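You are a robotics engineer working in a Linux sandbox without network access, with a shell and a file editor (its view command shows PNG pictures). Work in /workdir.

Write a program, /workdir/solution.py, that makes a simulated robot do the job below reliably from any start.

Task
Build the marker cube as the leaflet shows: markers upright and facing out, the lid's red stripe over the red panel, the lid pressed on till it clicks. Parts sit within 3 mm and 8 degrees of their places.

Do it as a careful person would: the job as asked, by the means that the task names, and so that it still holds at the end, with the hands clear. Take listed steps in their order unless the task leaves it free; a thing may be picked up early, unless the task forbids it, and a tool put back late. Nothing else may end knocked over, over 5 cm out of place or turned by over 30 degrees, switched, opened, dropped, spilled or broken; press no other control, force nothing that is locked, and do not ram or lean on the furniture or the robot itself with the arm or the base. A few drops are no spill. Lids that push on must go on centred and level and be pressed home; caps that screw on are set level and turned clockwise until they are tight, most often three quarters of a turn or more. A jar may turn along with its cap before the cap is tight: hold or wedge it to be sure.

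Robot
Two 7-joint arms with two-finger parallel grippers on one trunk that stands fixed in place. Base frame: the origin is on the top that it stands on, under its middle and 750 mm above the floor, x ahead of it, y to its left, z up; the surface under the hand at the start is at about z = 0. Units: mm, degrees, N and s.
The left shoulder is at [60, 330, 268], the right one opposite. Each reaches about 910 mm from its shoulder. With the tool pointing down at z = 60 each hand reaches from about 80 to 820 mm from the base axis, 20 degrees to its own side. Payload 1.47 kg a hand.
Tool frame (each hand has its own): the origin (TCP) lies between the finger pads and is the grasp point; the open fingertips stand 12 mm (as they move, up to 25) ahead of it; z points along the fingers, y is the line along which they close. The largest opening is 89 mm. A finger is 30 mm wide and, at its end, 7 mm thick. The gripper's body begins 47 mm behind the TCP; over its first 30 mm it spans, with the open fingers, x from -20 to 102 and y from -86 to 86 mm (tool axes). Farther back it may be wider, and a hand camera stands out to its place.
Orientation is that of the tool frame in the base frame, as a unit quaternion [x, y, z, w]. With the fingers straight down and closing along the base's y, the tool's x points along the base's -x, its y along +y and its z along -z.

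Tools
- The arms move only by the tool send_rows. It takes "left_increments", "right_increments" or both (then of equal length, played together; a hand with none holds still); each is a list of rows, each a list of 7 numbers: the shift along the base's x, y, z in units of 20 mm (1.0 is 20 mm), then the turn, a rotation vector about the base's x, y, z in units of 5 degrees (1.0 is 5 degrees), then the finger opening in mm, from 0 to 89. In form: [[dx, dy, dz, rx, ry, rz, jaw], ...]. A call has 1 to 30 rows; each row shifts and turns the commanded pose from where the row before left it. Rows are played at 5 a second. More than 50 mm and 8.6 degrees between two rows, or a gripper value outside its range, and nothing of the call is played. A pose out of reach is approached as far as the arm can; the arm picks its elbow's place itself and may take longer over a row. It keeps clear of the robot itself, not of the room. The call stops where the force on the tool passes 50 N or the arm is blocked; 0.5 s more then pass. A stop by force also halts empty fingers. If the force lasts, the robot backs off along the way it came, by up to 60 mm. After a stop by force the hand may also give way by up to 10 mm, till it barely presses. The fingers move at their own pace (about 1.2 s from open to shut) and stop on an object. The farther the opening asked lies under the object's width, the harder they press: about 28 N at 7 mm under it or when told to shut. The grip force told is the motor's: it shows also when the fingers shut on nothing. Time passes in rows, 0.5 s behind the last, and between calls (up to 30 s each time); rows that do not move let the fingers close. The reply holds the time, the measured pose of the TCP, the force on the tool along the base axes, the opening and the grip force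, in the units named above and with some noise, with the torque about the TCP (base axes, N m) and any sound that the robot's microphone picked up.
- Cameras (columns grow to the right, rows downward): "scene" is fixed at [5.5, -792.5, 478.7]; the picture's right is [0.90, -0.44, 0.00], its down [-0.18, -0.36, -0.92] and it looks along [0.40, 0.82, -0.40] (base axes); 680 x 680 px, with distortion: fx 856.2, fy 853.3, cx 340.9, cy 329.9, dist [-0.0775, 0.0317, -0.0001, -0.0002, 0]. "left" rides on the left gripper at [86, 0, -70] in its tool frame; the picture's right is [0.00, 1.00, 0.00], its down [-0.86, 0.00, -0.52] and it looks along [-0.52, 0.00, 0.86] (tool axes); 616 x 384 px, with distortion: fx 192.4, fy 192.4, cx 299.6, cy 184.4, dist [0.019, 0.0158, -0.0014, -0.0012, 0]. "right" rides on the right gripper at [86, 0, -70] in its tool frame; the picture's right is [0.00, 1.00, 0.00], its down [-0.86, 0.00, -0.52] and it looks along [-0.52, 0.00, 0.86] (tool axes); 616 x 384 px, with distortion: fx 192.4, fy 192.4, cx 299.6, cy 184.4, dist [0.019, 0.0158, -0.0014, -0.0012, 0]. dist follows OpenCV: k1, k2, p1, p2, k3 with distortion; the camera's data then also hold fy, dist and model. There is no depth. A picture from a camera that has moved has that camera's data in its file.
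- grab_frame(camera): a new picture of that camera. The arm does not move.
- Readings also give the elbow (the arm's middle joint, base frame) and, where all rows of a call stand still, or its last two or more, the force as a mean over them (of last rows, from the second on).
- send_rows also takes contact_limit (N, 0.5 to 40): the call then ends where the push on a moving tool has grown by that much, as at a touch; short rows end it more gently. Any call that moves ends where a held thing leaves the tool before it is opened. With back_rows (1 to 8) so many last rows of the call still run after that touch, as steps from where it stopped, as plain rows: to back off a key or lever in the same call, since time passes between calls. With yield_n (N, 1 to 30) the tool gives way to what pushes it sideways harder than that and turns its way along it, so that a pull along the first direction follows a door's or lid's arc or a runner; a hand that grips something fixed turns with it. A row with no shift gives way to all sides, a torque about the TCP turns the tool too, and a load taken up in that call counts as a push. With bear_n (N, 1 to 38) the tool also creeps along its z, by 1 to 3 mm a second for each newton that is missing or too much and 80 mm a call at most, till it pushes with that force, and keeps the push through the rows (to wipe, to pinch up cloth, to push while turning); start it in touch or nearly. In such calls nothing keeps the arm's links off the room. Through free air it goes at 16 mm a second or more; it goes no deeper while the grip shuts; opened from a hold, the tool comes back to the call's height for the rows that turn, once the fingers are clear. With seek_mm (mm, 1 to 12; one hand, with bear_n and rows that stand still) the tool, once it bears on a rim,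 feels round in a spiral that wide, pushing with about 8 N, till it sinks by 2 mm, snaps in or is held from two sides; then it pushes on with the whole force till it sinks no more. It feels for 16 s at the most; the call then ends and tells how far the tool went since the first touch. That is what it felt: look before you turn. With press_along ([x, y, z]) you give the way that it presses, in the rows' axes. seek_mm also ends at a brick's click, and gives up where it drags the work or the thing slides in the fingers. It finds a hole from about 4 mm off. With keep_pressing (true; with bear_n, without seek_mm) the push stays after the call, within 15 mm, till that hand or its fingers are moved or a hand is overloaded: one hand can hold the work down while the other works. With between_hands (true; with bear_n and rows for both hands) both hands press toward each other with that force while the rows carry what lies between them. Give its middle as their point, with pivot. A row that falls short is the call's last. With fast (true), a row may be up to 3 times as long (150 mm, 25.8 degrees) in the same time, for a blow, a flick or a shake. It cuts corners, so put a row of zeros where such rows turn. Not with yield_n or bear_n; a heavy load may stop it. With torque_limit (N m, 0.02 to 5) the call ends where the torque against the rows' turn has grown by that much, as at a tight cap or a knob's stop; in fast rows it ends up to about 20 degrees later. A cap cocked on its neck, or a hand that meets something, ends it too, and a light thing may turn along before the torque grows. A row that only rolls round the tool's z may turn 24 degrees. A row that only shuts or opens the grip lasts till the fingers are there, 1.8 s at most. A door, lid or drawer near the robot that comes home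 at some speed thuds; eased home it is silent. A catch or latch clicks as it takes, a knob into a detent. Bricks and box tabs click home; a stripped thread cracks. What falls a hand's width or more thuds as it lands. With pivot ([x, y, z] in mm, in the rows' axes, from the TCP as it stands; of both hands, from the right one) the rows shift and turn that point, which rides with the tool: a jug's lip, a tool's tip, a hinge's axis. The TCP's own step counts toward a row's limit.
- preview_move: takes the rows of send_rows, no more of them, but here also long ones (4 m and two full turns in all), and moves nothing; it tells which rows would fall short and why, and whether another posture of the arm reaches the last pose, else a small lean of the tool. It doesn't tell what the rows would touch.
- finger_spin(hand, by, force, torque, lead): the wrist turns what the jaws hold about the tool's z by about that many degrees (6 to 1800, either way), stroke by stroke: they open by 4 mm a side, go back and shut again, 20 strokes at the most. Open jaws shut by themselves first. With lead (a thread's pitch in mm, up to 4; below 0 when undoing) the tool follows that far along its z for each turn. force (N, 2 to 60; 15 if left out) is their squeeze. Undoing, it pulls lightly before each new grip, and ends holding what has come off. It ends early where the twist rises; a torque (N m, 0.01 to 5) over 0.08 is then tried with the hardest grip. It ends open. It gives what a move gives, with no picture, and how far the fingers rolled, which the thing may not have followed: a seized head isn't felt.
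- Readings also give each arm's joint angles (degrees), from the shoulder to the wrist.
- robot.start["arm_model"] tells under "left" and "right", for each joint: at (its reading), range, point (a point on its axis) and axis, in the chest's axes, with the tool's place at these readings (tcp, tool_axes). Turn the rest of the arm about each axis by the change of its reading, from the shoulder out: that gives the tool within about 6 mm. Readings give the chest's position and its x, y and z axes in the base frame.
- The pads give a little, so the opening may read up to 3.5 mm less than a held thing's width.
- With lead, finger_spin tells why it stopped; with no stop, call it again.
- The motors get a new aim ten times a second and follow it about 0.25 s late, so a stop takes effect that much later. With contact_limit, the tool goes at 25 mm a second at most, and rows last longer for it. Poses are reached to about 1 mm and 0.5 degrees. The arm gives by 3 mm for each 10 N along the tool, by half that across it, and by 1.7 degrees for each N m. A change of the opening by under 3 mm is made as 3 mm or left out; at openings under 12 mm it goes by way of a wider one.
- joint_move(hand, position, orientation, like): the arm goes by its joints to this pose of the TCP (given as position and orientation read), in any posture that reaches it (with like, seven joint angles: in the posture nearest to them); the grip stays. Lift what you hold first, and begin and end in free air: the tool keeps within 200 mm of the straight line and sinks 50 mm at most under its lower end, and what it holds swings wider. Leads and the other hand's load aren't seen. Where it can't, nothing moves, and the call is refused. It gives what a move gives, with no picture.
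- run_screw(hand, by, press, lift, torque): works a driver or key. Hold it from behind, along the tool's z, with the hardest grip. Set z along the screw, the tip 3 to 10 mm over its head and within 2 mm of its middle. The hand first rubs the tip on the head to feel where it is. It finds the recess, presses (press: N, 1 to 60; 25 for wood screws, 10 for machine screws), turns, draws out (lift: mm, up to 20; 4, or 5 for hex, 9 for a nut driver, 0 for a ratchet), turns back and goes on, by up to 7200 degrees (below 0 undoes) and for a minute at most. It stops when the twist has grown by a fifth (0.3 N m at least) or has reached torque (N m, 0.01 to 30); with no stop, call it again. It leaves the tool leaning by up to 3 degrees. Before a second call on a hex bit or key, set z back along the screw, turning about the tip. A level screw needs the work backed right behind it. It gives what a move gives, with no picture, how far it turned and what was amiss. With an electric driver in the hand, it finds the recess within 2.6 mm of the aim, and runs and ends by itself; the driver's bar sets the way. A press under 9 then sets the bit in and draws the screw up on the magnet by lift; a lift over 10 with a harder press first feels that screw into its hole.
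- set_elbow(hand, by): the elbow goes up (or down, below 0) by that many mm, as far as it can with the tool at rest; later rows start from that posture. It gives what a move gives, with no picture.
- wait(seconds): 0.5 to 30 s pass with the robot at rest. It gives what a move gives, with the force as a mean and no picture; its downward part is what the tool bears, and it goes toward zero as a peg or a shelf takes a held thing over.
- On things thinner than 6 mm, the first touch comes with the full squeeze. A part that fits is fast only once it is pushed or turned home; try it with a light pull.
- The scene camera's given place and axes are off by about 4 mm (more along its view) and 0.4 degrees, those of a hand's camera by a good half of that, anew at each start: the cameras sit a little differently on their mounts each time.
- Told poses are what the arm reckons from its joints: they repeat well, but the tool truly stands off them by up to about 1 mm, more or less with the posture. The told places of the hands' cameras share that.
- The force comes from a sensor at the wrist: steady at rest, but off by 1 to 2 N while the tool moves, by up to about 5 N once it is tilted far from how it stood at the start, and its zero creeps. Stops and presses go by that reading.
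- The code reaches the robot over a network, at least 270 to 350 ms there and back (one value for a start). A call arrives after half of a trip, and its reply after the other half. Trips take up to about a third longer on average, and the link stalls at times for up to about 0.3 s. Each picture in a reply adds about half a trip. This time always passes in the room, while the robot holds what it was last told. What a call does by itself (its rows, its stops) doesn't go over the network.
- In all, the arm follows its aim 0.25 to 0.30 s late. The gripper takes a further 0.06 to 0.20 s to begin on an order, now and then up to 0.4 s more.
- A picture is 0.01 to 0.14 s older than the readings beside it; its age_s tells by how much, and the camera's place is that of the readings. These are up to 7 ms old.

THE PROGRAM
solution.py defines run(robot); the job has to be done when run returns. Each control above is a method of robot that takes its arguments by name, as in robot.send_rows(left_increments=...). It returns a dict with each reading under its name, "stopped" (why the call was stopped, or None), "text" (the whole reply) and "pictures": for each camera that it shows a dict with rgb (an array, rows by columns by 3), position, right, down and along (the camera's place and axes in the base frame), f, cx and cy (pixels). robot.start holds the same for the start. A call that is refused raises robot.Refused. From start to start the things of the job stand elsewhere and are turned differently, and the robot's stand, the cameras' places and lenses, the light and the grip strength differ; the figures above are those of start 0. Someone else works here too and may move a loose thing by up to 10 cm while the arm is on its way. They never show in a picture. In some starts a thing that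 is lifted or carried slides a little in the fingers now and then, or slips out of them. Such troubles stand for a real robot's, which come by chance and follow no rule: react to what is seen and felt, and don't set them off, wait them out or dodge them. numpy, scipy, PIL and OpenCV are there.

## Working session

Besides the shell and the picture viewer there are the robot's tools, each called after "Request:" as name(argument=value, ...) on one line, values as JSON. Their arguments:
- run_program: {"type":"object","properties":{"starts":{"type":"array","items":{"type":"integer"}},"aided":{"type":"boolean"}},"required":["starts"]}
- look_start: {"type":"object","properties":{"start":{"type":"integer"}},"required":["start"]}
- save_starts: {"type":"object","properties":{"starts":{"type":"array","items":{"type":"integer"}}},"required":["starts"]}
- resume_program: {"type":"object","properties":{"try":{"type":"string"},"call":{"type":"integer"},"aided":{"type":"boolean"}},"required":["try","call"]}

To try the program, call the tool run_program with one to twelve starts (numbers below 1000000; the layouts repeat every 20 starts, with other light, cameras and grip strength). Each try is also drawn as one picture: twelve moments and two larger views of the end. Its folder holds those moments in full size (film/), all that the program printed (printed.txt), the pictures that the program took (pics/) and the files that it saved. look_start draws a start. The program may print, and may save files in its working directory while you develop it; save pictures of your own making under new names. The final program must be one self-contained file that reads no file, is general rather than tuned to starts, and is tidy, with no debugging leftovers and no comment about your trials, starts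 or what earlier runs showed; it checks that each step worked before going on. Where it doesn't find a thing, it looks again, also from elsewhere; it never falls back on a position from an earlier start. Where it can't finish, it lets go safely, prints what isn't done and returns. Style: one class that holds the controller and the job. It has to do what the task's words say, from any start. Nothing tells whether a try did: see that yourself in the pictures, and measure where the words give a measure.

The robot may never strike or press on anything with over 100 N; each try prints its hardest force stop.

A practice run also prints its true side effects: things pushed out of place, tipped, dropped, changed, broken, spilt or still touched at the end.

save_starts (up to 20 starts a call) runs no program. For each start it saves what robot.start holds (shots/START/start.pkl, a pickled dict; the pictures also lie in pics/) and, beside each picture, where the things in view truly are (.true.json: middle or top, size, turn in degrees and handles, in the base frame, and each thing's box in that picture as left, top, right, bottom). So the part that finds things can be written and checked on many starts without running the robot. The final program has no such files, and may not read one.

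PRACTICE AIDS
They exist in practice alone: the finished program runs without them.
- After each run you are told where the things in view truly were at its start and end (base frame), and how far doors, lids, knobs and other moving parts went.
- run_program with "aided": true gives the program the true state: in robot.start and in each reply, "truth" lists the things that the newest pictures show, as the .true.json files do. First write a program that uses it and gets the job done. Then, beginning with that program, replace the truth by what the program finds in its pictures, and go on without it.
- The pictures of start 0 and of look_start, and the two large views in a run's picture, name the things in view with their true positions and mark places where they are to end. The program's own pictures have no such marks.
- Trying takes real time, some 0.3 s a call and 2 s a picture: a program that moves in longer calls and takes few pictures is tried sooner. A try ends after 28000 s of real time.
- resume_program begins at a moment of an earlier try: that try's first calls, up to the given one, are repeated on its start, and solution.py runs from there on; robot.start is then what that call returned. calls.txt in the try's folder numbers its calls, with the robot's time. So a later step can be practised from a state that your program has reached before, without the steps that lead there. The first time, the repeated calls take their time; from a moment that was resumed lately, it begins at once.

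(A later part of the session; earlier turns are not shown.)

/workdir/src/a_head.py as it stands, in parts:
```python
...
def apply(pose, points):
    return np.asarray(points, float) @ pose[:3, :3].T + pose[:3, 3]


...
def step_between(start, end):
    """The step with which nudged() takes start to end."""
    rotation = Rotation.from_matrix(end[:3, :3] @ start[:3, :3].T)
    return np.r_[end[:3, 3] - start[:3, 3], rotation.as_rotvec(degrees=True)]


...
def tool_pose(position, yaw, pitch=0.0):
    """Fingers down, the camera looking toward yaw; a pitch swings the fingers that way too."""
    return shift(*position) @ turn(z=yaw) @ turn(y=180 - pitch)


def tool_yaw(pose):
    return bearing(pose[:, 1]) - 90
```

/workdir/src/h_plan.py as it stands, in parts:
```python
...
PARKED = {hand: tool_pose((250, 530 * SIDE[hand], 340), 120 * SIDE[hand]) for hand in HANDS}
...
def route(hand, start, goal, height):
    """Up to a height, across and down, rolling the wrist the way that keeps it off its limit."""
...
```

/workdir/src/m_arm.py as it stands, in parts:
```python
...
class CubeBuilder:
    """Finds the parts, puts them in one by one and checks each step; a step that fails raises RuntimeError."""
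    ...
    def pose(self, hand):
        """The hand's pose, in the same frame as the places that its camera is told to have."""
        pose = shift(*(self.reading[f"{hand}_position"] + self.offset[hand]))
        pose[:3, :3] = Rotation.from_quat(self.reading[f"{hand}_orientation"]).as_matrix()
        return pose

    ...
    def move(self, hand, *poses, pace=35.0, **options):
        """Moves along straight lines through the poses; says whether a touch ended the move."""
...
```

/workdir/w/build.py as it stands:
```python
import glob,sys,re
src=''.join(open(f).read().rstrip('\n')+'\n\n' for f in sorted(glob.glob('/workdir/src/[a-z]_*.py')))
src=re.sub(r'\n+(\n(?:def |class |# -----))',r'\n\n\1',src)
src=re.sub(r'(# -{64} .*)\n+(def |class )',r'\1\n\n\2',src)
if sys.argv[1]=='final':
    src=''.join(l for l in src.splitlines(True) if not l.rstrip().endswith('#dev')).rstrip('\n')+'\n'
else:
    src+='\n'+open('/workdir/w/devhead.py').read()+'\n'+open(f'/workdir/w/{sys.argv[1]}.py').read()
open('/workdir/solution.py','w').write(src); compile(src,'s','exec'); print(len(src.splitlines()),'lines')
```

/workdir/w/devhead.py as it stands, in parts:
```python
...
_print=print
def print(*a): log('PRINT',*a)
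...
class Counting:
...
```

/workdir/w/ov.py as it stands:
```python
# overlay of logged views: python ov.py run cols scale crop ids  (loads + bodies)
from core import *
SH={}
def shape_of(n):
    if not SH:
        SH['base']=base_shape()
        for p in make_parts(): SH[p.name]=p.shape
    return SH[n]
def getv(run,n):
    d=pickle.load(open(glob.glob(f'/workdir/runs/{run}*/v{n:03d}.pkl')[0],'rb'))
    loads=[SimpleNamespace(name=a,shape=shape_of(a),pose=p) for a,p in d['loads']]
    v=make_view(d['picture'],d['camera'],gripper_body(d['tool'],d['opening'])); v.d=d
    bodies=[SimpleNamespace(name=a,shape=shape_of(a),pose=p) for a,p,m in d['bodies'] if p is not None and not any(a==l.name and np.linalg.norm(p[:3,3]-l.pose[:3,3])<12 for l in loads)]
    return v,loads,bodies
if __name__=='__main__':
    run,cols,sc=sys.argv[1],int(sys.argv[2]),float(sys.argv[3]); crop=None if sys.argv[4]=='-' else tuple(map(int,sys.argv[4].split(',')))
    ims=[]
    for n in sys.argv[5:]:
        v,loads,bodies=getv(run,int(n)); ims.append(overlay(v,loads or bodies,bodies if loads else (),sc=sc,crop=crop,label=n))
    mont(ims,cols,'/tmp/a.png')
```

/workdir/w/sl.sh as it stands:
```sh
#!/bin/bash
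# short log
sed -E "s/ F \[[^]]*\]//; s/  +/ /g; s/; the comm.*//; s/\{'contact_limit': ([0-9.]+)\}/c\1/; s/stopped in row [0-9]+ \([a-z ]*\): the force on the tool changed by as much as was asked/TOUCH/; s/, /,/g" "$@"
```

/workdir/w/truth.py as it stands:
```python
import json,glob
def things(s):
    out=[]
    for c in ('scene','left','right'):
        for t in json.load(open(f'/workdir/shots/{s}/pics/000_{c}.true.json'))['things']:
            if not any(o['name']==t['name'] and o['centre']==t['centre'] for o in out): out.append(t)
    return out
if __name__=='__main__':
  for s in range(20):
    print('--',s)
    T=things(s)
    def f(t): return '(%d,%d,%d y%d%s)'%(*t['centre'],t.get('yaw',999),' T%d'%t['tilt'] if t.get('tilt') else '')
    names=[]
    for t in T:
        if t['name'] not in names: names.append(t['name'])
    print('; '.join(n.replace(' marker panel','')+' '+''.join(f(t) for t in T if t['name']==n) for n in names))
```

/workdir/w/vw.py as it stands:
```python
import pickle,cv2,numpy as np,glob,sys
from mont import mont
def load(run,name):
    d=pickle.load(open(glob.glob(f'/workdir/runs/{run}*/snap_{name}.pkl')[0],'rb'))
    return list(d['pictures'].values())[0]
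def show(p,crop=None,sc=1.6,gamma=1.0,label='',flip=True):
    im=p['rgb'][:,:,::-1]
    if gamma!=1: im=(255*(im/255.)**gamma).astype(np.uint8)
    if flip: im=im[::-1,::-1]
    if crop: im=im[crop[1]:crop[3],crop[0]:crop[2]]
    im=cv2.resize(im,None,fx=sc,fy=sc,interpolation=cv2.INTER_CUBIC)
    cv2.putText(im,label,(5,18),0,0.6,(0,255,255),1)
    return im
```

View /workdir/runs/015_start201/film.png

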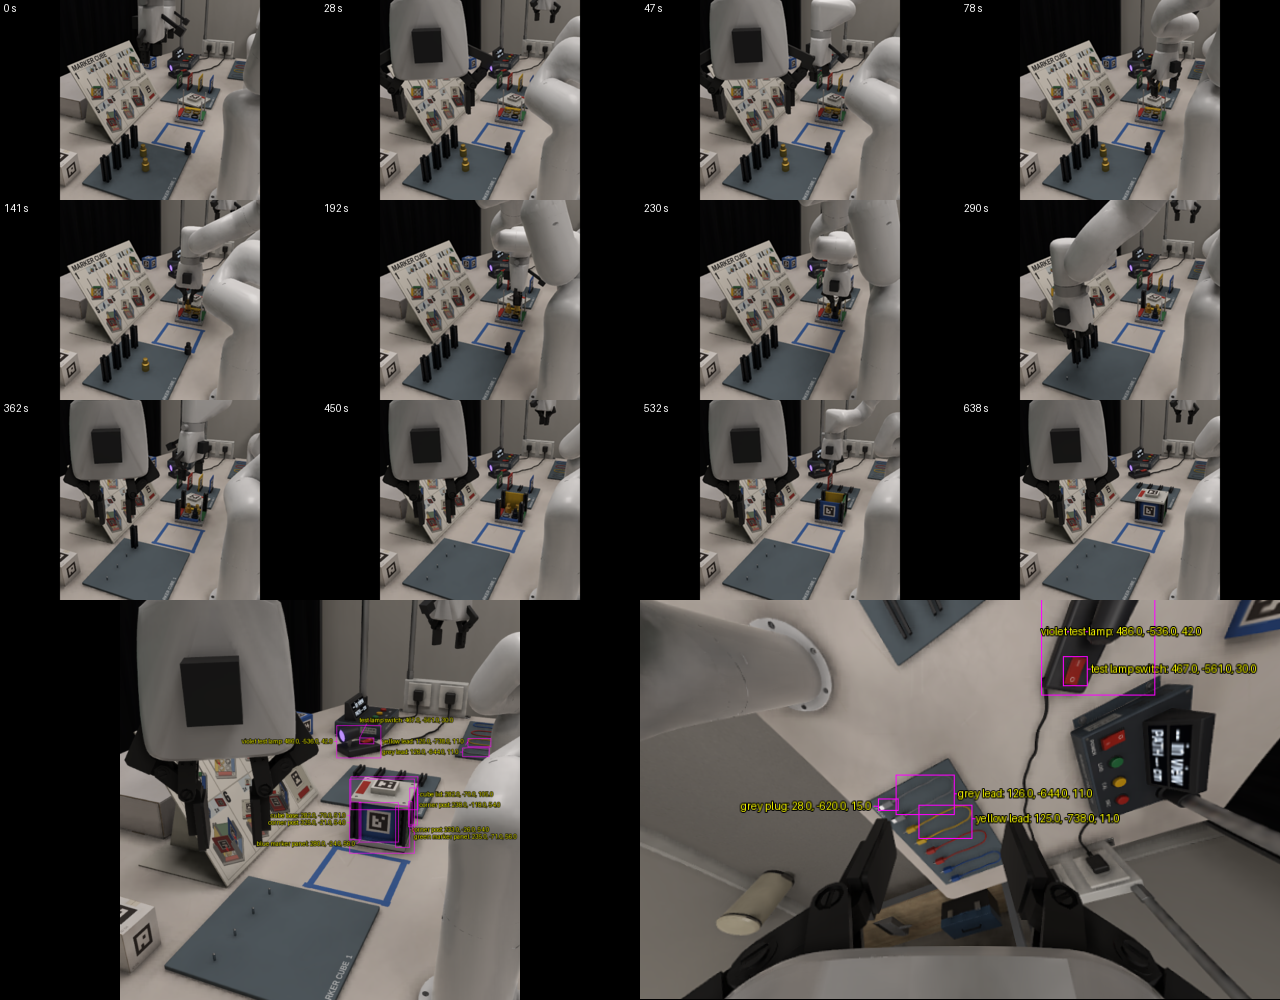

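```bash
cd /workdir && S() { w/sl.sh runs/015_start$1/log.txt | sed -E 's/np.float64//g'; }; echo 201; S 201 | grep "^check co"; S 201 | grep -B7 -A8 "TROUBLE lid" | cut -c1-200; echo 206;  S 206 | grep -B4 -A5 "TROUBLE lid" | cut -c1-200; echo 219; S 219 | grep -B4 -A5 "fell short" | cut -c1-200 | head -14
```

```text
201
check corner post whole 0.73 [-0.1 -0.2 0.4 0. 0. 0.1] part 0.92 0.97 148 [ 0.01 -0.02 -2.41 -0.52 0.14 -0.18]
check corner post whole 0.73 [ 0.1 0.1 -0.1 -0. -0. -0.1] part 0.92 1.0 138 [-0.04 0.47 -2.28 -0.45 -0.06 0.2 ]
check corner post whole 0.84 [-0.1 0.2 -0.2 -0. -0. -0. ] part 0.88 0.97 143 [-0.03 0.68 -3.03 -0.54 -0.09 0.12]
check corner post whole 0.8 [ 0.9 0.5 -0.4 -0. -0. 0.1] part 0.64 0.97 69 [-0.14 -0.31 -0.23 0.05 -0.06 0.37]
check corner post whole 0.82 [ 0.3 0.2 -0.3 0. -0. -0. ] part 0.76 1.0 143 [ 0.17 0.39 -2.72 -0.71 -0.13 -0.08]
 mv263 r t604 [281.3 -68.4 142.2] y-87 e [-0.1 -0.1 1.1 0.2 -0.2 0.2] o 48.0 26.2 J [15,-21,34,149,16,50,-56] 
 mv264 r t606 [282.1 -69.4 128.3] y-87 e [ 0.7 1. 4.2 -0.1 0.1 -0.2] o 48.0 26.1 J [15,-19,35,151,16,46,-55] c6 TOUCH
INSERT lid [-1. 0.] height 0.75 [-0.09 -0.69]
 mv265 r t608 [282.1 -69.2 125.7] y-87 e [ 0.7 1.2 1.6 -0.2 -0. 0. ] o 48.0 26.3 J [15,-18,35,151,15,46,-55] {'bear_n': 30} ('heard','snap')
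 mv266 r t610 [281.8 -69.4 125.6] y-87 e [ 0.4 1. 1.5 -0.2 -0. 0. ] o 66.4 0.1 J [15,-18,35,151,15,46,-55] 
 mv267 r t611 [281.5 -70.5 144.3] y-87 e [ -0.3 -1.1 -11.7 0.2 -0.2 -0. ] o 66.4 0.2 J [16,-21,33,150,16,50,-56] 
PRINT lid: the right arm fell short
TROUBLE lid the right arm fell short
 mv268 r t612 [281.5 -70. 156.3] y-87 e [0. 0.5 0.3 0. 0. 0. ] o 66.4 0.0 J [16,-23,33,148,16,52,-56] 
==== lid
 mv269 r t615 [327.8 -87. 215.6] y-21 e [-0.8 -0.1 0.6 -0.1 0. -0.1] o 66.4 0.0 J [25,-21,16,139,6,61,-123] 
 view 79 right
 mv271 r t619 [ 264.5 -116.3 214.6] y-110 e [ 0.3 -0. -0.5 -0. -0.2 0.1] o 66.4 0.1 J [11,-40,31,149,21,68,-42] 
 view 80 right
 mv273 r t623 [259.9 -51.1 215.1] y-201 e [ 0.1 0.8 0.1 -0. -0.1 -0.4] o 66.4 0.0 J [-11,-45,54,140,36,74,43] 
 view 81 right
206
 mv282 l t644 [318.2 155.8 125.3] y-146 e [ 0. -0.2 1.8 0.2 -0.4 0.2] o 48.1 26.7 J [-28,-44,62,154,45,60,33] {'bear_n': 30} ('heard','snap')
 mv283 l t646 [318. 155.9 125.3] y-146 e [-0.2 -0.1 1.8 0.1 -0.4 0.2] o 66.4 0.1 J [-28,-44,62,154,45,60,33] 
 mv284 l t647 [316.8 156.3 145.3] y-146 e [ -1.2 0.4 -10.5 -0.1 -0. 0. ] o 66.4 0.1 J [-26,-46,58,152,43,64,34] 
PRINT lid: the left arm fell short
TROUBLE lid the left arm fell short
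 mv285 l t648 [317.2 156.3 155.6] y-146 e [ 0.4 0. -0.2 0.1 0. -0. ] o 66.4 0.1 J [-26,-46,56,152,41,66,34] 
==== lid
 mv286 l t653 [251.4 528.7 339.1] y-240 e [ 0.7 -0.5 -0.7 0.3 -0. -0. ] o 66.4 0.1 J [-17,-43,-19,132,-13,89,-91] 
 mv287 l t656 [357.1 185. 214.7] y36 e [-1.4 -0.3 -0.1 0.1 0.1 -0.3] o 66.4 0.1 J [22,-26,3,144,2,62,-120] 
 view 88 left
219
 view 76 left
sight blue panel (209.92 -356.34 7.88 y-89.9 t0.0) moved [ 0.5 2.1 -0. 0. -0. 0.7] q 0.94 0.97 80
plans [((4.7),'l',-270,-20),((12.4),'l',-90,35),((13.1),'l',-90,20),((14.0),'l',-270,-35)]
 mv245 l t544 [ 210.7 -330.3 145.1] y-270 e [ 0.4 4.4 25.6 0. -0.1 0. ] o 22.4 0.1 J [56,34,24,93,-14,36,-6] 
PRINT blue panel: the left arm fell short
TROUBLE blue panel the left arm fell short
 mv246 l t546 [ 210.7 -330.4 155.5] y-270 e [ 0. -0.1 -0.1 0. 0. 0. ] o 22.4 0.1 J [56,34,24,93,-13,37,-6] 
==== blue panel
plans [((4.8),'r',-270,20),((5.5),'l',-270,-20),((5.7),'r',-90,-20),((9.2),'r',-90,35)]
 mv247 l t552 [249.4 529.9 340.3] y-240 e [-1. 1.1 0.7 0.1 -0.1 -0.1] o 22.4 0.1 J [-2,-48,-28,132,-20,92,-82] 
 mv248 r t558 [ 210.5 -364.4 146.3] y-270 e [ 0.3 -0.2 0.4 0.1 0.2 0.2] o 88.8 0.2 J [-47,-60,10,172,23,82,40] 
```

```bash
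cd /workdir && S() { w/sl.sh runs/015_start$1/log.txt | sed -E 's/np.float64//g'; }; echo 203; S 203 | grep -A26 -B8 "TROUBLE steel weight it slipped" | grep -v "PRINT\|view" | cut -c1-200; echo 204; S 204 | grep -B7 -A4 -m1 "TROUBLE steel" | cut -c1-200
```

```text
203
sight steel weight (213.12 395.10 7.30 y15.1 t0.0) moved [ 0.2 0.4 -0.4 0. 0. 0.3] q 0.83 0.91 154
 mv97 l t243 [225.9 384.6 80.2] y-225 e [ 0.3 0.4 -0.2 -0.1 0.1 -0. ] o 27.5 0.0 J [-3,-37,1,175,-16,58,-36] 
 mv98 l t245 [220.1 389.5 60.5] y-225 e [-0.4 0.2 -0.1 -0.1 0.1 0.1] o 27.5 0.1 J [-4,-34,0,177,-19,52,-35] c6 
 mv99 l t247 [219.9 389.5 60.4] y-225 e [-0.6 0.2 -0.2 0.1 -0.4 0.1] o 14.1 23.4 J [-4,-34,1,177,-19,52,-35] 
 mv100 l t249 [220.3 389.1 80.8] y-225 e [ 0.4 -0.4 0.4 -0.1 0.3 -0.1] o 14.1 22.9 J [-3,-39,0,176,-17,58,-37] 
 mv101 l t251 [269. 265.8 180.6] y-181 e [-65.6 163.9 9.5 0.2 0.4 -84.5] o 3.6 0.1 J [-4,-32,16,151,11,80,3] stopped in row 10 (left hand): the held thing left the tool
TROUBLE steel weight it slipped out of the fingers
 mv102 l t253 [269.1 265.8 180.6] y-181 e [-65.5 163.9 9.5 0.1 0.1 -84.6] o 21.6 0.1 J [-4,-32,16,151,11,80,3] 
==== steel weight
 mv103 l t258 [291. 305.9 215. ] y52 e [-0.6 0.2 0.5 -0.1 -0.4 0.1] o 21.6 0.1 J [25,-53,-16,159,-13,73,-109] 
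 mv105 l t262 [261.5 295.6 213.7] y-217 e [ 0.2 -1.2 -0.8 0. 0.1 0.3] o 21.6 0.1 J [2,-59,6,162,5,77,-33] 
 mv107 l t265 [261.2 226.2 215.9] y-128 e [-0.1 -0.3 1.6 0.4 -0.2 -0.1] o 21.6 0.1 J [-17,-64,34,157,30,83,47] 
spot steel weight ('(124.31 284.45 -0.11 y2.4 t0.0)',0.42)
plans [((4.6),'r',-208,20),((6.1),'r',-223,20),((7.8),'r',-193,20),((12.8),'r',-178,20)]
 mv109 l t272 [252.3 530.6 340.1] y-240 e [ 1. 0.7 0.7 0.2 0.3 -0.3] o 21.6 0.1 J [2,-48,-30,131,-22,93,-80] 
 mv110 r t279 [138.6 238.7 166. ] y-197 e [ 7.1 -42.1 20. -0.4 -1.1 10.5] o 88.4 0.0 J [46,26,34,100,5,56,92] 
TROUBLE steel weight the right arm fell short
==== steel weight
plans [((5.4),'r',-208,20),((6.9),'r',-223,20),((8.6),'r',-193,20),((13.6),'r',-178,20)]
 mv111 r t281 [138.7 238.6 166.1] y-197 e [ 7.2 -42.2 20.1 -0.2 -1.1 10.6] o 88.4 0.0 J [46,26,34,100,5,56,92] 
TROUBLE steel weight the right arm fell short
==== steel weight
plans [((6.2),'r',-208,20),((7.7),'r',-223,20),((9.4),'r',-193,20),((13.8),'l',-208,20)]
 mv112 r t282 [138.7 238.6 166.1] y-197 e [ 7.2 -42.2 20.1 -0.2 -1.1 10.6] o 88.4 0.0 J [46,26,34,100,5,56,92] 
TROUBLE steel weight the right arm fell short
 mv113 r t289 [ 250.8 -529. 339.8] y-120 e [ 1.1 0.7 -0.2 0. -0. -0.3] o 88.4 0.0 J [25,-61,-38,130,-33,103,-64] 
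204
 mv120 l t282 [249.4 532.3 340.3] y-240 e [ 0. 1.9 0.4 0.1 -0.1 -0. ] o 28.0 0.0 J [-14,-44,-22,132,-15,90,-89] 
 mv121 r t288 [274.6 223.6 145.5] y-2 e [ 0.3 0.4 -0.4 -0.3 0.1 -0.2] o 88.8 0.0 J [-71,-41,126,91,35,67,-130] 
 view 47 right
sight steel weight (218.10 225.38 10.83 y-93.3 t90.0) moved [-1. 0.5 0.1 -0. -0. -1.5] q 0.68 0.81 85
plans [((3.5),'r',-3,'side'),((3.8),'r',-183,'side')]
 mv123 r t290 [231.6 224.9 145.7] y-3 e [23.3 -1.1 89. 0.3 -0.1 0.4] o 34.5 0.0 J [-64,-38,125,95,34,64,-126] 
PRINT steel weight: the right arm fell short
TROUBLE steel weight the right arm fell short
 mv124 r t291 [231.6 224.8 146.8] y-3 e [ 0. -0.1 -9.1 0. 0. 0. ] o 34.5 0.0 J [-64,-38,125,95,34,65,-126] 
==== steel weight
plans [((3.8),'r',-183,'side'),((4.3),'r',-3,'side'),((15.6),'l',-183,'side'),((17.4),'l',-3,'side')]
 mv125 r t292 [231.6 224.9 146.7] y-3 e [ -18.6 754.9 -193.2 0.1 -0.4 117.1] o 34.5 0.1 J [-64,-38,125,95,34,65,-126] 
```

```bash
cd /workdir && S() { w/sl.sh runs/015_start$1/log.txt | sed -E 's/np.float64//g'; }; S 219 | awk '/==== yellow/{f=1} f' | grep "INSERT\|^load\|TROUBLE\|^plans\|^check\|^sight" | cut -c1-130; for s in 201 206; do S $s | grep "INSERT\|SEEK\|^load" | cut -c1-110 | sed 's/INSERT //; s/corner //; s/ weight//; s/height //; s/load/  L/' | paste -sd' ' | sed 's/  L/\n L/g' | awk 'NR%2==1 && NR>1'; done
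```

```text
plans [((2.2),'r',90,0),((2.7),'r',-90,0),((3.8),'r',-90,20),((4.4),'r',90,20)]
sight yellow panel (264.58 -359.08 8.01 y-89.8 t0.0) moved [ 0.1 -1.1 -0.5 0. -0. 0.3] q 0.95 0.98 65
plans [((2.2),'r',-270,0),((2.8),'r',-90,0),((4.1),'r',-90,20),((4.5),'r',-270,20)]
sight yellow panel (264.48 -357.60 7.98 y-89.9 t0.0) moved [-0.1 1.5 -0. 0. 0. -0. ] q 0.95 0.97 173
load [0.4 0.22 0.14 0.09 0.15 0.08] [0.88,0.88,0.81,0.74] 73
sight base (313.33 -26.78 0.02 y93.9 t0.0) moved [-0.3 -1.8 0.8 0. 0. 0.1] q 0.77 0.93 762
load [ 0.41 0.28 -0.27 0.09 0.14 0.1 ] [0.7,0.0,0.0,0.0] 20
sight base (313.39 -26.70 -0.22 y93.9 t0.0) moved [ 0.1 0.1 -0.2 0. 0. 0.1] q 0.77 0.93 1479
INSERT yellow panel [0 0] height 4.24 [0.1 0.59]
TROUBLE yellow panel it does not go in
load [ 0.71 0.3 -0.03 0.04 0.38 0.09] [0.9,0.89,0.88,0.84] 72
sight base (313.26 -26.61 -0.29 y94.0 t0.0) moved [-0.1 0.1 -0.1 -0. -0. 0.1] q 0.77 0.92 752
load [ 0.71 0.39 -0.07 0.05 0.38 0.11] [0.9,0.79,0.79,0.72] 10
sight base (313.33 -26.49 -0.33 y94.1 t0.0) moved [ 0.1 0.1 -0. 0. 0. 0.1] q 0.76 0.93 1456
INSERT yellow panel [0 0] height 4.14 [0.04 0.37]
TROUBLE yellow panel it does not go in
load [1.04 0.19 2.85 0.12 0.65 0.08] [0.85,0.84,0.8,0.79] 75
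sight base (313.36 -26.53 -0.04 y93.9 t0.0) moved [ 0. -0. 0.3 -0. -0. -0.2] q 0.75 0.91 754
load [ 1.23 0.22 13.56 0.12 0.68 0.09] [0.65,0.71,0.7,0.76] 21
sight base (313.31 -26.48 -0.10 y93.9 t0.0) moved [-0. 0. -0.1 0. 0. 0. ] q 0.74 0.9 1488
INSERT yellow panel [0 0] height -4.61 [-0.57 -0.06]
check yellow panel whole 0.74 [ 0.1 -0.1 -0. 0. 0. 0.2] part 0.96 0.7 54 [-0.01 -0.25 1. 0.32 0.02 -1.35]
plans [((1.6),'r',-90,0),((4.2),'r',-90,-20),((4.7),'r',-90,20),((5.5),'r',-270,0)]
sight green panel (374.60 -358.25 7.88 y-90.0 t0.0) moved [ 0. 0.3 -0.2 0. 0. -0.5] q 0.96 1.0 67
plans [((1.6),'r',-90,0),((4.2),'r',-90,-20),((4.7),'r',-90,20),((5.6),'r',90,0)]
sight green panel (374.49 -358.26 7.79 y-89.9 t0.0) moved [-0.1 -0. -0.1 -0. 0. 0.1] q 0.96 0.98 193
load [-0.18 0.29 -1.31 0.03 -0.24 0.08] [1.0,1.0,0.96,0.96] 70
sight base (313.48 -26.46 -0.86 y94.1 t0.0) moved [ 0.1 0.1 -0.7 -0. -0. -0. ] q 0.79 0.91 779
load [-0.13 0.39 6.38 0.04 -0.2 0.1 ] [0.5,0.52,0.6,0.5] 20
sight base (313.52 -26.52 -0.46 y94.1 t0.0) moved [ 0. -0.1 0.4 0. -0. -0. ] q 0.78 0.9 1464
INSERT green panel [0 0] height 2.65 [-0.15 0.66]
check green panel whole 0.8 [ 0.4 -0.1 -0.2 -0. 0. 0. ] part 0.96 0.79 47 [-0.68 -0.09 0.88 0.1 -0.64 2.94]
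plans [((4.7),'l',89,-20),((4.8),'r',89,20),((5.7),'r',-91,-20),((9.3),'r',-91,35)]
sight blue panel (209.92 -356.34 7.88 y-89.9 t0.0) moved [ 0.5 2.1 -0. 0. -0. 0.7] q 0.94 0.97 80
plans [((4.7),'l',-270,-20),((12.4),'l',-90,35),((13.1),'l',-90,20),((14.0),'l',-270,-35)]
TROUBLE blue panel the left arm fell short
plans [((4.8),'r',-270,20),((5.5),'l',-270,-20),((5.7),'r',-90,-20),((9.2),'r',-90,35)]
sight blue panel (209.40 -356.84 7.91 y-89.8 t0.0) moved [-0.5 -0.5 0. -0. -0. 0.1] q 0.93 0.97 137
plans [((4.8),'r',-270,20),((5.8),'r',-90,-20),((9.3),'r',-90,35),((16.1),'r',-90,20)]
sight blue panel (209.39 -356.66 7.79 y-89.8 t0.0) moved [-0. 0.2 -0.1 0. 0. -0. ] q 0.96 0.98 221
load [-0.23 0.23 -0.29 0.08 0.21 0.04] [0.95,0.95,1.0,1.0] 56
sight base (313.81 -27.01 -0.43 y94.0 t0.0) moved [-0.1 -0.4 0.2 0. -0. -0.1] q 0.82 0.9 445
load [-0.08 0.28 -0.33 0.09 0.32 0.05] [0.61,0.61,0.61,0.61] 44
sight base (314.36 -27.08 -0.77 y94.0 t0.0) moved [ 0.6 -0.1 -0.3 -0. 0. 0. ] q 0.81 0.93 1366
INSERT blue panel [0 0] height 12.27 [ 0.41 -0.42]
TROUBLE blue panel it does not go in
load [-0.13 0.16 -0.34 0.16 0.3 0.02] [0.95,0.95,1.0,1.0] 56
sight base (313.64 -26.83 -0.57 y93.9 t0.0) moved [-0.7 0.2 0.2 -0. -0. -0.1] q 0.79 0.86 442
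load [ 0.12 0.27 -0.46 0.14 0.49 0.05] [0.87,0.87,0.89,0.89] 46
sight base (314.10 -27.01 -0.99 y94.0 t0.0) moved [ 0.5 -0.2 -0.4 0. 0. 0.1] q 0.79 0.92 1359
INSERT blue panel [0 0] height 12.82 [-0.27 -0.35]
TROUBLE blue panel it does not go in
load [ 0.1 0.13 -0.44 0.21 0.48 0.01] [0.93,0.93,0.99,1.0] 56
sight base (313.42 -26.96 -0.40 y94.0 t0.0) moved [-0.7 0.1 0.6 0. -0. -0.1] q 0.79 0.86 442
load [ 0.24 0.22 -0.43 0.22 0.57 0.03] [0.59,0.57,0.57,0.62] 44
sight base (314.29 -26.88 -0.93 y94.0 t0.0) moved [ 0.9 0.1 -0.5 -0. 0. 0.1] q 0.78 0.9 1358
INSERT blue panel [0 0] height 12.76 [-0.35 -0.11]
TROUBLE blue panel it does not go in
 L [-1.43 -0.12 0.61 0.02 -1.36 -0. ] [0.91,0.91,0.91,0.0] 22 brass [0 0] 3.84 [-1.08 0.42] SEEK brass -3.07 [-2.53 -0.53] 
 L [-1.23 -0.09 -0.22 0.02 -1.3 0.01] [0.86,0.87,0.87,0.0] 14 brass [0 0] -1.33 [-0.41 0.04] 
 L [-2.06 -0.25 0.06 0.08 -2.48 -0.01] [0.81,0.81,0.0,0.0] 21 steel [0 0] 4.64 [ 0.12 -0.33] SEEK steel -1.66 [-0.14 0.09] 
 L [-0.5 0.25 -0.07 -0.2 -0.52 0.07] [1.0,0.8,1.0,0.6] 58 post [0 0] -0.63 [-0.12 -0.64] 
 L [-0.3 -0.18 -0.39 0.06 -0.33 -0.02] [0.96,0.96,0.98,0.56] 57 post [0 0] -0.52 [ 0.42 -0.25] 
 L [-0.25 -0.23 -0.22 0.22 -0.08 -0.06] [1.0,1.0,0.82,0.64] 76 post [0 0] -0.98 [0.2 0.56] 
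 L [-0.69 0.14 0.29 -0.13 -0.12 0.05] [1.0,1.0,0.81,0.6] 79 post [0 0] -0.86 [0.25 0.55] 
 L [ 0.39 0.39 -0.3 0.1 0.15 0.13] [0.76,0.93,0.62,0.63] 15 yellow panel [0 0] 0.95 [0.82 0.48] 
 L [-0.53 0.32 5.27 0.17 -0.29 0.12] [0.0,0.82,0.73,0.58] 11 green panel [0 0] 1.15 [-0.67 0.32] 
 L [-0.24 0.51 0.02 0.01 -0.31 0.13] [0.53,0.52,0.47,0.53] 19 blue panel [0 0] 0.63 [-0.43 0.6 ] 
 L [-0.48 0.47 -0.5 0.02 -0.15 0.12] [0.0,0.0,0.0,0.0] 1 red panel [0 0] 0.21 [-0.08 0.31] 
 L [-0.27 0.68 0.22 -0.43 -0.23 -0.09] [0.96,0.96,0.96,0.09] 252 lid [0 0] 5.15 [ 0.09 -0.25] lid [0 0] 5.05 [-0.01 -0.05] lid [1. 0.] 5.95 [0.7 0.12] lid [-1. 0.] 0.75 [-0.09 -0.69]
 L [-1.67 0.01 0.61 0.02 -1.49 0. ] [0.95,0.95,0.95,0.0] 21 brass [0 0] -1.63 [ 0.3 -0.2] 
 L [-0.55 -0.33 -0.3 0.07 -1.47 0. ] [1.0,1.0,1.0,0.0] 22 brass [0 0] 4.62 [ 0.01 -0.39] SEEK brass -2.18 [-1.09 -0.37] 
 L [-0.71 0.65 -0.9 -0.12 -0.63 0.02] [0.69,0.69,0.42,0.44] 26 steel [0 0] 0.17 [ 0.36 -0.08] 
 L [-1.03 0.33 0.22 -0.14 -0.95 0.05] [1.0,0.78,0.76,0.68] 60 post [0 0] -0.44 [-0.28 -0.3 ] 
 L [-0.53 -0.4 -0.58 0.32 -0.22 -0.1 ] [0.98,0.74,0.77,0.57] 59 post [0 0] -0.52 [-0.39 -0.5 ] 
 L [-1. -0.01 0.2 0.06 -0.11 -0.01] [1.0,0.84,0.85,0.62] 74 post [0 0] 85.36 [0.2 0.13] post [0 0] -1.14 [0.1 0.68] 
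 L [-0.34 -0.05 -0.49 0.11 -0.52 -0.02] [0.99,0.84,0.84,0.63] 77 post [0 0] -0.73 [0.32 0.24] 
 L [-0.14 0.07 -0.48 -0.05 0.14 0. ] [0.71,0.68,0.7,0.6] 24 yellow panel [0 0] 0.94 [ 0.35 -0.52] 
 L [ 0.07 -0.36 -2.73 0.06 0.3 -0.08] [1.0,0.87,0.79,0.78] 17 green panel [0 0] 2.44 [-0.16 0.75] 
 L [-0.38 0.04 -1.35 -0.05 -0.03 -0. ] [0.71,0.67,0.75,0.75] 24 blue panel [0 0] 72.35 [-0.03 0.34] blue panel [0 0] 73.05 [0.21 0.23] blue panel [1. 0.] 0.65 [ 1.08 -0.15] 
 L [-0.41 -0.17 -0.19 -0.03 -0.3 -0.05] [0.0,0.0,0.0,0.0] 0 red panel [0 0] 0.73 [ 0.09 -0.31] 
 L [ 0.18 0.11 0.28 -0.03 0.23 -0.18] [0.99,0.99,0.99,0.07] 293 lid [0 0] 1.44 [-0.28 -0.24]
```

```bash
cd /workdir/w && cat > tl.py <<'EOF'
# truth of the load in tool frame per view: python tl.py run [first last]
from core import *
run=sys.argv[1]; a,b=(int(sys.argv[2]),int(sys.argv[3])) if len(sys.argv)>3 else (1,999)
H={'weight':20,'post':40,'panel':37,'lid':10.5}
for f in sorted(glob.glob(f'/workdir/runs/{run}*/v*.pkl')):
    n=int(f[-7:-4])
    if not a<=n<=b: continue
    d=pickle.load(open(f,'rb'))
    for name,p in d['loads']:
        k=name.split()[-1]; m=apply(p,[0,0,H[k]])
        c=[t for t in d['truth'] or [] if k in t['name'] and 'middle' in t and (k!='panel' or name.split()[0] in t['name'])]
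        if not c: print(n,name,'no truth'); continue
        t=min(c,key=lambda t:np.linalg.norm(np.array(t['middle'])-m))
        print(n,name,'true-believed',(np.array(t['middle'])-m).round(1),'tool',((np.array(t['middle'])-m)@d['tool'][:3,:3]).round(1),{k:v for k,v in t.items() if k not in('name','middle','box','size')})
EOF
python - <<'EOF'
import pickle
d=pickle.load(open('/workdir/runs/015_start219/v081.pkl','rb')); print(d['truth'][:3])
EOF
```

```text
[{'name': 'cube base', 'centre': [314.0, -26.0, 51.0], 'size': [110.0, 110.0, 102.0], 'yaw': 94.0, 'tilt': 0, 'foot_top_z': [0.0, 102.0]}, {'name': 'brass weight', 'centre': [333.0, -43.0, 34.0], 'size': [22.0, 22.0, 40.0], 'yaw': 105.0, 'tilt': 0, 'foot_top_z': [14.0, 54.0]}, {'name': 'brass weight', 'centre': [297.0, -46.0, 34.0], 'size': [22.0, 22.0, 40.0], 'yaw': -80.0, 'tilt': 0, 'foot_top_z': [14.0, 54.0]}]
```

```bash
cd /workdir/w && sed -i "s/'middle' in t/'centre' in t/; s/t\['middle'\]/t['centre']/g; s/,{k:v for k,v in t.items() if k not in('name','middle','box','size')})/,t['yaw'],t['tilt'])/" tl.py && python tl.py 015_start219 60 90; python ov.py 015_start219 4 2.2 230,60,370,260 64 65 68 69 72 73 79 80
```

```text
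60 corner post true-believed [-0.3 -1.8  0.4] tool [ 1.8  0.4 -0.4] -86.0 0
64 yellow panel true-believed [ 1.1  0.9 -0. ] tool [ 1.2 -0.8  0. ] 4.0 0
65 yellow panel true-believed [ 0.9  0.6 -2.5] tool [ 1.  -0.5  2.5] 4.0 0
66 yellow panel true-believed [ 1.6  1.1 -3. ] tool [ 1.7 -1.   3. ] 4.0 0
67 yellow panel true-believed [ 1.4  0.5 -3.2] tool [ 1.5 -0.4  3.2] 4.0 0
68 yellow panel true-believed [ 1.   1.2 -3. ] tool [ 1.1 -1.1  3. ] 4.0 0
69 yellow panel true-believed [0.6 0.2 0.4] tool [ 0.6 -0.1 -0.4] 4.0 1
73 green panel true-believed [1.  0.7 0.7] tool [ 0.6  1.  -0.7] -86.0 0
74 green panel true-believed [ 0.2  0.9 -1.9] tool [0.9 0.3 1.9] -86.0 0
79 blue panel true-believed [ -1.8   0.6 -11.1] tool [5.4 0.7 9.9] -176.0 0
80 blue panel true-believed [ -2.  -0. -11.] tool [5.6 0.1 9.6] -176.0 0
81 blue panel true-believed [ -1.8   0.5 -11.1] tool [5.5 0.6 9.8] -176.0 0
82 blue panel true-believed [ -0.7   0.8 -10.6] tool [4.3 0.8 9.7] -176.0 0
83 blue panel true-believed [ -1.4   0.3 -11. ] tool [5.1 0.4 9.8] -176.0 0
84 blue panel true-believed [ -1.2   0.4 -11.2] tool [ 5.   0.5 10.1] -176.0 0
```

View /tmp/a.png

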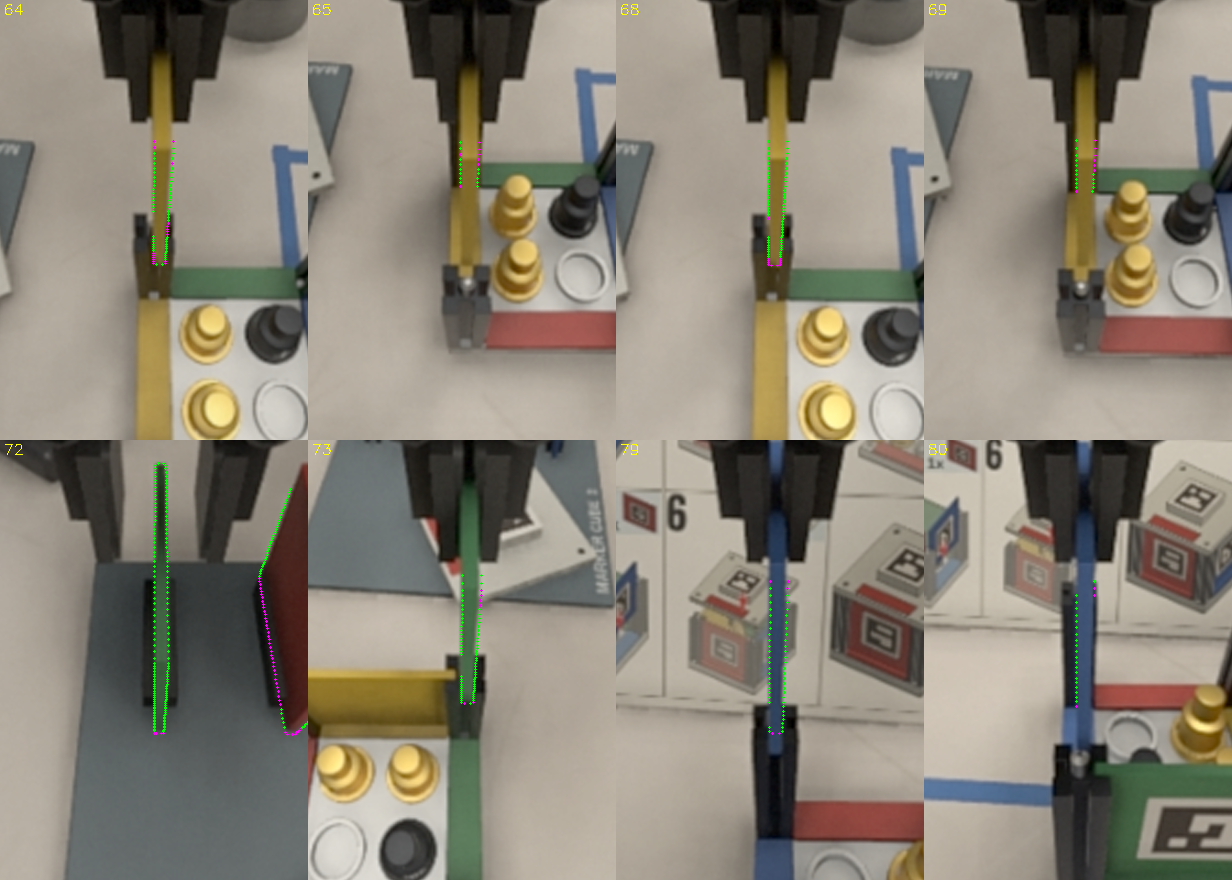

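```bash
cd /workdir && sed -n 119,124p runs/015_start204/calls.txt | cut -c1-150; cat > w/x8.py <<'EOF'
def run(robot):
    s=CubeBuilder(Counting(robot)); h='right'; s.jaw[h]=34.
    def st(n): r=s.reading; _print(n,r['time'],r[h+'_position'],r[h+'_joint angles'],r[h+'_elbow'],r['stopped'])
    st('start')
    s.reading=robot.set_elbow(hand=h,by=200); st('elbow'); _print(s.reading['text'][-300:])
    s.reading=robot.set_elbow(hand=h,by=200); st('elbow')
    for g in (tool_pose((208,226,57),-3),tool_pose((208,226,27),-3),tool_pose((208,226,156),-3),tool_pose((270,0,180),-30),tool_pose((330,-100,180),-90),tool_pose((330,-100,180),-180)):
        try: s.move(h,g); st('mv')
        except RuntimeError as e: st(str(e))
    s.reading=robot.set_elbow(hand=h,by=200); st('elbow')
EOF
python w/build.py x8
```

```text
119 276.8 s grab_frame
120 281.5 s send_rows
121 287.6 s send_rows
122 287.9 s grab_frame
123 290.0 s send_rows
124 291.1 s send_rows
1381 lines
```

Request:
resume_program(try="015_start204", call=121, aided=true)

```text
start 204: the program ran to its end; ended at 304 s after 9 calls; force stops 0; side effects: none; picture: runs/016_start204/film.png
truly, at the start (base frame, mm): cube base middle [375.0, 35.0, 51.0], turned 14.0 degrees; brass weight middle [363.0, 352.0, 28.0], turned -11.0 degrees; brass weight middle [464.0, 473.0, 20.0], turned 40.0 degrees; steel weight middle [198.0, 227.0, 11.0], turned -92.0 degrees; corner post middle [400.0, 424.0, 48.0], turned -90.0 degrees; corner post middle [400.0, 368.0, 48.0], turned -90.0 degrees; corner post middle [400.0, 312.0, 48.0], turned -90.0 degrees; corner post middle [400.0, 256.0, 48.0], turned -90.0 degrees; red marker panel middle [370.0, -308.0, 45.0], turned -90.0 degrees; blue marker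 panel middle [260.0, -308.0, 45.0], turned -90.0 degrees; green marker panel middle [425.0, -308.0, 45.0], turned -90.0 degrees; yellow marker panel middle [315.0, -308.0, 45.0], turned -90.0 degrees; cube lid middle [363.0, -138.0, 19.0], turned 40.0 degrees; kitting board middle [340.0, -240.0, 11.0], turned -90.0 degrees; leaflet middle [575.0, 50.0, 133.0], turned -90.0 degrees; kitting board middle [340.0, 340.0, 10.0], turned -90.0 degrees
truly, at the end (base frame, mm): cube base middle [375.0, 35.0, 51.0], turned 14.0 degrees; brass weight middle [362.0, 12.0, 34.0], turned -77.0 degrees; brass weight middle [354.0, 47.0, 34.0], turned -7.0 degrees; steel weight middle [198.0, 227.0, 11.0], turned -92.0 degrees; corner post middle [400.0, 424.0, 48.0], turned -90.0 degrees; corner post middle [400.0, 368.0, 48.0], turned -90.0 degrees; corner post middle [400.0, 312.0, 48.0], turned -90.0 degrees; corner post middle [400.0, 256.0, 48.0], turned -90.0 degrees; red marker panel middle [370.0, -308.0, 45.0], turned -90.0 degrees; blue marker panel middle [260.0, -308.0, 45.0], turned -90.0 degrees; green marker panel middle [425.0, -308.0, 45.0], turned -90.0 degrees; yellow marker panel middle [315.0, -308.0, 45.0], turned -90.0 degrees; cube lid middle [363.0, -138.0, 19.0], turned 40.0 degrees; kitting board middle [340.0, -240.0, 11.0], turned -90.0 degrees; leaflet middle [575.0, 50.0, 133.0], turned -90.0 degrees; table scale tare button middle [244.0, 720.0, 19.0], slid to -0.0 (shut 0.0, open 2.0)
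truly, parts that move: table scale tare button slides from 0 (shut) to 2 (open) mm: -0 at the start, -0 to -0 on the way, -0 at the end; test lamp switch turns from -7 (shut) to 7 (open) degrees: 7 at the start, 7 to 7 on the way, 7 at the end
start 287.6 [274.7, 223.6, 145.6] [-70.9, -40.7, 126.4, 90.6, 34.7, 67.1, -130.1] [29.9, -113.0, 470.0] None
elbow 289.3 [274.6, 223.7, 145.6] [-91.9, -30.3, 156.2, 92.2, 13.5, 60.6, -117.6] [88.0, -141.1, 497.0] None
ning: 88.8
right_grasp_force: 0.2
right_joint angles: [-91.9, -30.3, 156.2, 92.2, 13.5, 60.6, -117.6]
right_elbow: [88.0, -141.1, 497.0]
right hand out of reach, approached as far as the arm can: row 1
chest position: [-0.1, 0.0, 267.8]
chest axes: [[1.0, 0.0, 0.0], [0.0, 1.0, 0.0], [0.0, 0.0, 1.0]]
elbow 290.4 [274.7, 223.7, 145.5] [-91.9, -30.4, 156.1, 92.1, 13.6, 60.7, -117.7] [86.8, -141.0, 496.0] None
mv 292.4 [207.4, 225.1, 57.0] [-80.3, -35.4, 151.8, 102.2, 21.6, 47.4, -115.9] [49.0, -120.8, 480.2] None
mv 293.4 [208.2, 229.8, 32.0] [-81.4, -38.8, 153.1, 101.3, 23.9, 45.0, -117.5] [50.9, -108.8, 467.0] None
the right arm fell short 295.1 [208.5, 223.6, 128.9] [-78.6, -29.1, 148.9, 99.1, 17.2, 56.9, -113.3] [51.0, -147.1, 502.2] None
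mv 297.4 [269.8, -0.5, 179.3] [-78.7, 15.7, 137.9, 137.4, -12.4, 55.1, -82.3] [103.0, -363.9, 560.9] None
mv 299.9 [329.8, -99.2, 179.7] [-98.6, 24.1, 141.3, 143.7, -17.6, 56.9, -34.9] [79.8, -416.0, 552.0] None
mv 302.9 [330.0, -99.8, 180.1] [-110.5, 21.4, 152.2, 144.1, -11.7, 55.5, 49.9] [60.8, -397.9, 558.0] None
elbow 304.1 [330.0, -100.1, 180.1] [-110.5, 21.5, 152.1, 144.2, -11.7, 55.5, 49.8] [61.0, -399.1, 558.1] None
```

```bash
cd /workdir && python - <<'EOF'
import pickle
d=pickle.load(open('shots/1/start.pkl','rb'))
print([j['range'] for j in d['arm_model']['right']['joints']] if 'joints' in d['arm_model']['right'] else d['arm_model']['right'].keys())
EOF
cat > w/x8.py <<'EOF'
def run(robot):
    s=CubeBuilder(Counting(robot)); h='right'; s.jaw[h]=34.
    def J(): return np.round(s.reading[h+'_joint angles']).astype(int).tolist()
    def trav(g):
        o=[]; poses=route(h,s.pose(h),g,156); t=s.reading['time']
        for i in range(0,len(poses),2):
            try: s.move(h,*poses[i:i+2])
            except RuntimeError: o.append('SHORT')
            j=J()[2]
            if abs(j)>20: s.reading=robot.set_elbow(hand=h,by=200); o.append('%d>%d'%(j,J()[2]))
            else: o.append(str(j))
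        _print(g[:3,3],round(tool_yaw(g)),' '.join(o),J(),round(s.reading['time']-t),step_between(g,s.pose(h))[:3].round(1))
    for g in (tool_pose((274,224,146),-2),tool_pose((218,225,27),-3),tool_pose((270,0,180),-30),PARKED[h],tool_pose((200,230,146),-183),tool_pose((200,230,57),-183),tool_pose((300,-300,160),-90),tool_pose((330,170,160),20),tool_pose((300,-300,160),90),tool_pose((330,170,160),150),PARKED[h]):
        trav(g)
EOF
python w/build.py x8
```

```text
dict_keys(['at', 'range', 'point', 'axis', 'slides', 'tcp', 'tool_axes'])
1385 lines
```

Request:
resume_program(try="015_start204", call=120, aided=true)

```text
start 204: the program ran to its end; ended at 371 s after 45 calls; force stops 0; side effects: none; picture: runs/017_start204/film.png
truly, at the start (base frame, mm): cube base middle [375.0, 35.0, 51.0], turned 14.0 degrees; brass weight middle [363.0, 352.0, 28.0], turned -11.0 degrees; brass weight middle [464.0, 473.0, 20.0], turned 40.0 degrees; steel weight middle [198.0, 227.0, 11.0], turned -92.0 degrees; corner post middle [400.0, 424.0, 48.0], turned -90.0 degrees; corner post middle [400.0, 368.0, 48.0], turned -90.0 degrees; corner post middle [400.0, 312.0, 48.0], turned -90.0 degrees; corner post middle [400.0, 256.0, 48.0], turned -90.0 degrees; red marker panel middle [370.0, -308.0, 45.0], turned -90.0 degrees; blue marker panel middle [260.0, -308.0, 45.0], turned -90.0 degrees; green marker panel middle [425.0, -308.0, 45.0], turned -90.0 degrees; yellow marker panel middle [315.0, -308.0, 45.0], turned -90.0 degrees; cube lid middle [363.0, -138.0, 19.0], turned 40.0 degrees; kitting board middle [340.0, -240.0, 11.0], turned -90.0 degrees; leaflet middle [575.0, 50.0, 133.0], turned -90.0 degrees; kitting board middle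 [340.0, 340.0, 10.0], turned -90.0 degrees
truly, at the end (base frame, mm): cube base middle [375.0, 35.0, 51.0], turned 14.0 degrees; brass weight middle [362.0, 12.0, 34.0], turned -77.0 degrees; brass weight middle [354.0, 47.0, 34.0], turned -7.0 degrees; steel weight middle [198.0, 227.0, 11.0], turned -92.0 degrees; corner post middle [400.0, 424.0, 48.0], turned -90.0 degrees; corner post middle [400.0, 368.0, 48.0], turned -90.0 degrees; corner post middle [400.0, 312.0, 48.0], turned -90.0 degrees; corner post middle [400.0, 256.0, 48.0], turned -90.0 degrees; red marker panel middle [370.0, -308.0, 45.0], turned -90.0 degrees; blue marker panel middle [260.0, -308.0, 45.0], turned -90.0 degrees; green marker panel middle [425.0, -308.0, 45.0], turned -90.0 degrees; yellow marker panel middle [315.0, -308.0, 45.0], turned -90.0 degrees; cube lid middle [363.0, -138.0, 19.0], turned 40.0 degrees; grey lead middle [126.0, -594.0, 11.0]; table scale tare button middle [244.0, 720.0, 19.0], slid to -0.0 (shut 0.0, open 2.0); test lamp switch middle [467.0, -511.0, 30.0], turned to 7.0 degrees (shut -7.0, open 7.0)
truly, parts that move: table scale tare button slides from 0 (shut) to 2 (open) mm: -0 at the start, -0 to -0 on the way, -0 at the end; test lamp switch turns from -7 (shut) to 7 (open) degrees: 7 at the start, 7 to 7 on the way, 7 at the end
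[274. 224. 146.] -2 17 52>28 35>26 24>24 [49, 30, 24, 93, -13, 60, -101] 13 [-0.3  0.   0.4]
[218. 225.  27.] -3 SHORT 25>25 22>10 [65, 36, 10, 102, -9, 42, -97] 6 [0.2 2.1 3.7]
[270.   0. 180.] -30 SHORT 13 3 [54, -12, 3, 138, 0, 54, -93] 4 [-1.2 -0.5 -1.1]
[ 250. -530.  340.] -120 -10 -31>-11 [-30, -40, -11, 132, -7, 88, -98] 7 [ 1.1 -0.3  0.4]
[200. 230. 146.] -183 19 60>12 22>22 22>22 [58, 26, 22, 97, -11, 58, 86] 13 [0.5 0.1 1. ]
[200. 230.  57.] -183 22>22 19 [59, 34, 19, 101, -15, 47, 88] 4 [ 0.2 -0.6 -0.5]
[ 300. -300.  160.] -90 25>25 16 -8 -20 [27, -47, -20, 164, -16, 62, -69] 9 [ 0.1 -0.5  0.1]
[330. 170. 160.] 20 -15 -9 [69, 23, -9, 99, 4, 59, -141] 6 [0.5 0.1 0.2]
[ 300. -300.  160.] 90 -15 -19 -12 -6 [14, -45, -6, 165, -6, 60, 102] 12 [-0.2  1.  -0.2]
[330. 170. 160.] -210 8 16 [48, 23, 16, 99, -7, 59, 96] 5 [ 0.8 -0.3  0.4]
[ 250. -530.  340.] -120 14 -8 -29>-11 -25>-12 [-29, -41, -12, 132, -8, 88, -97] 11 [ 0.2  0.1 -0.2]
```

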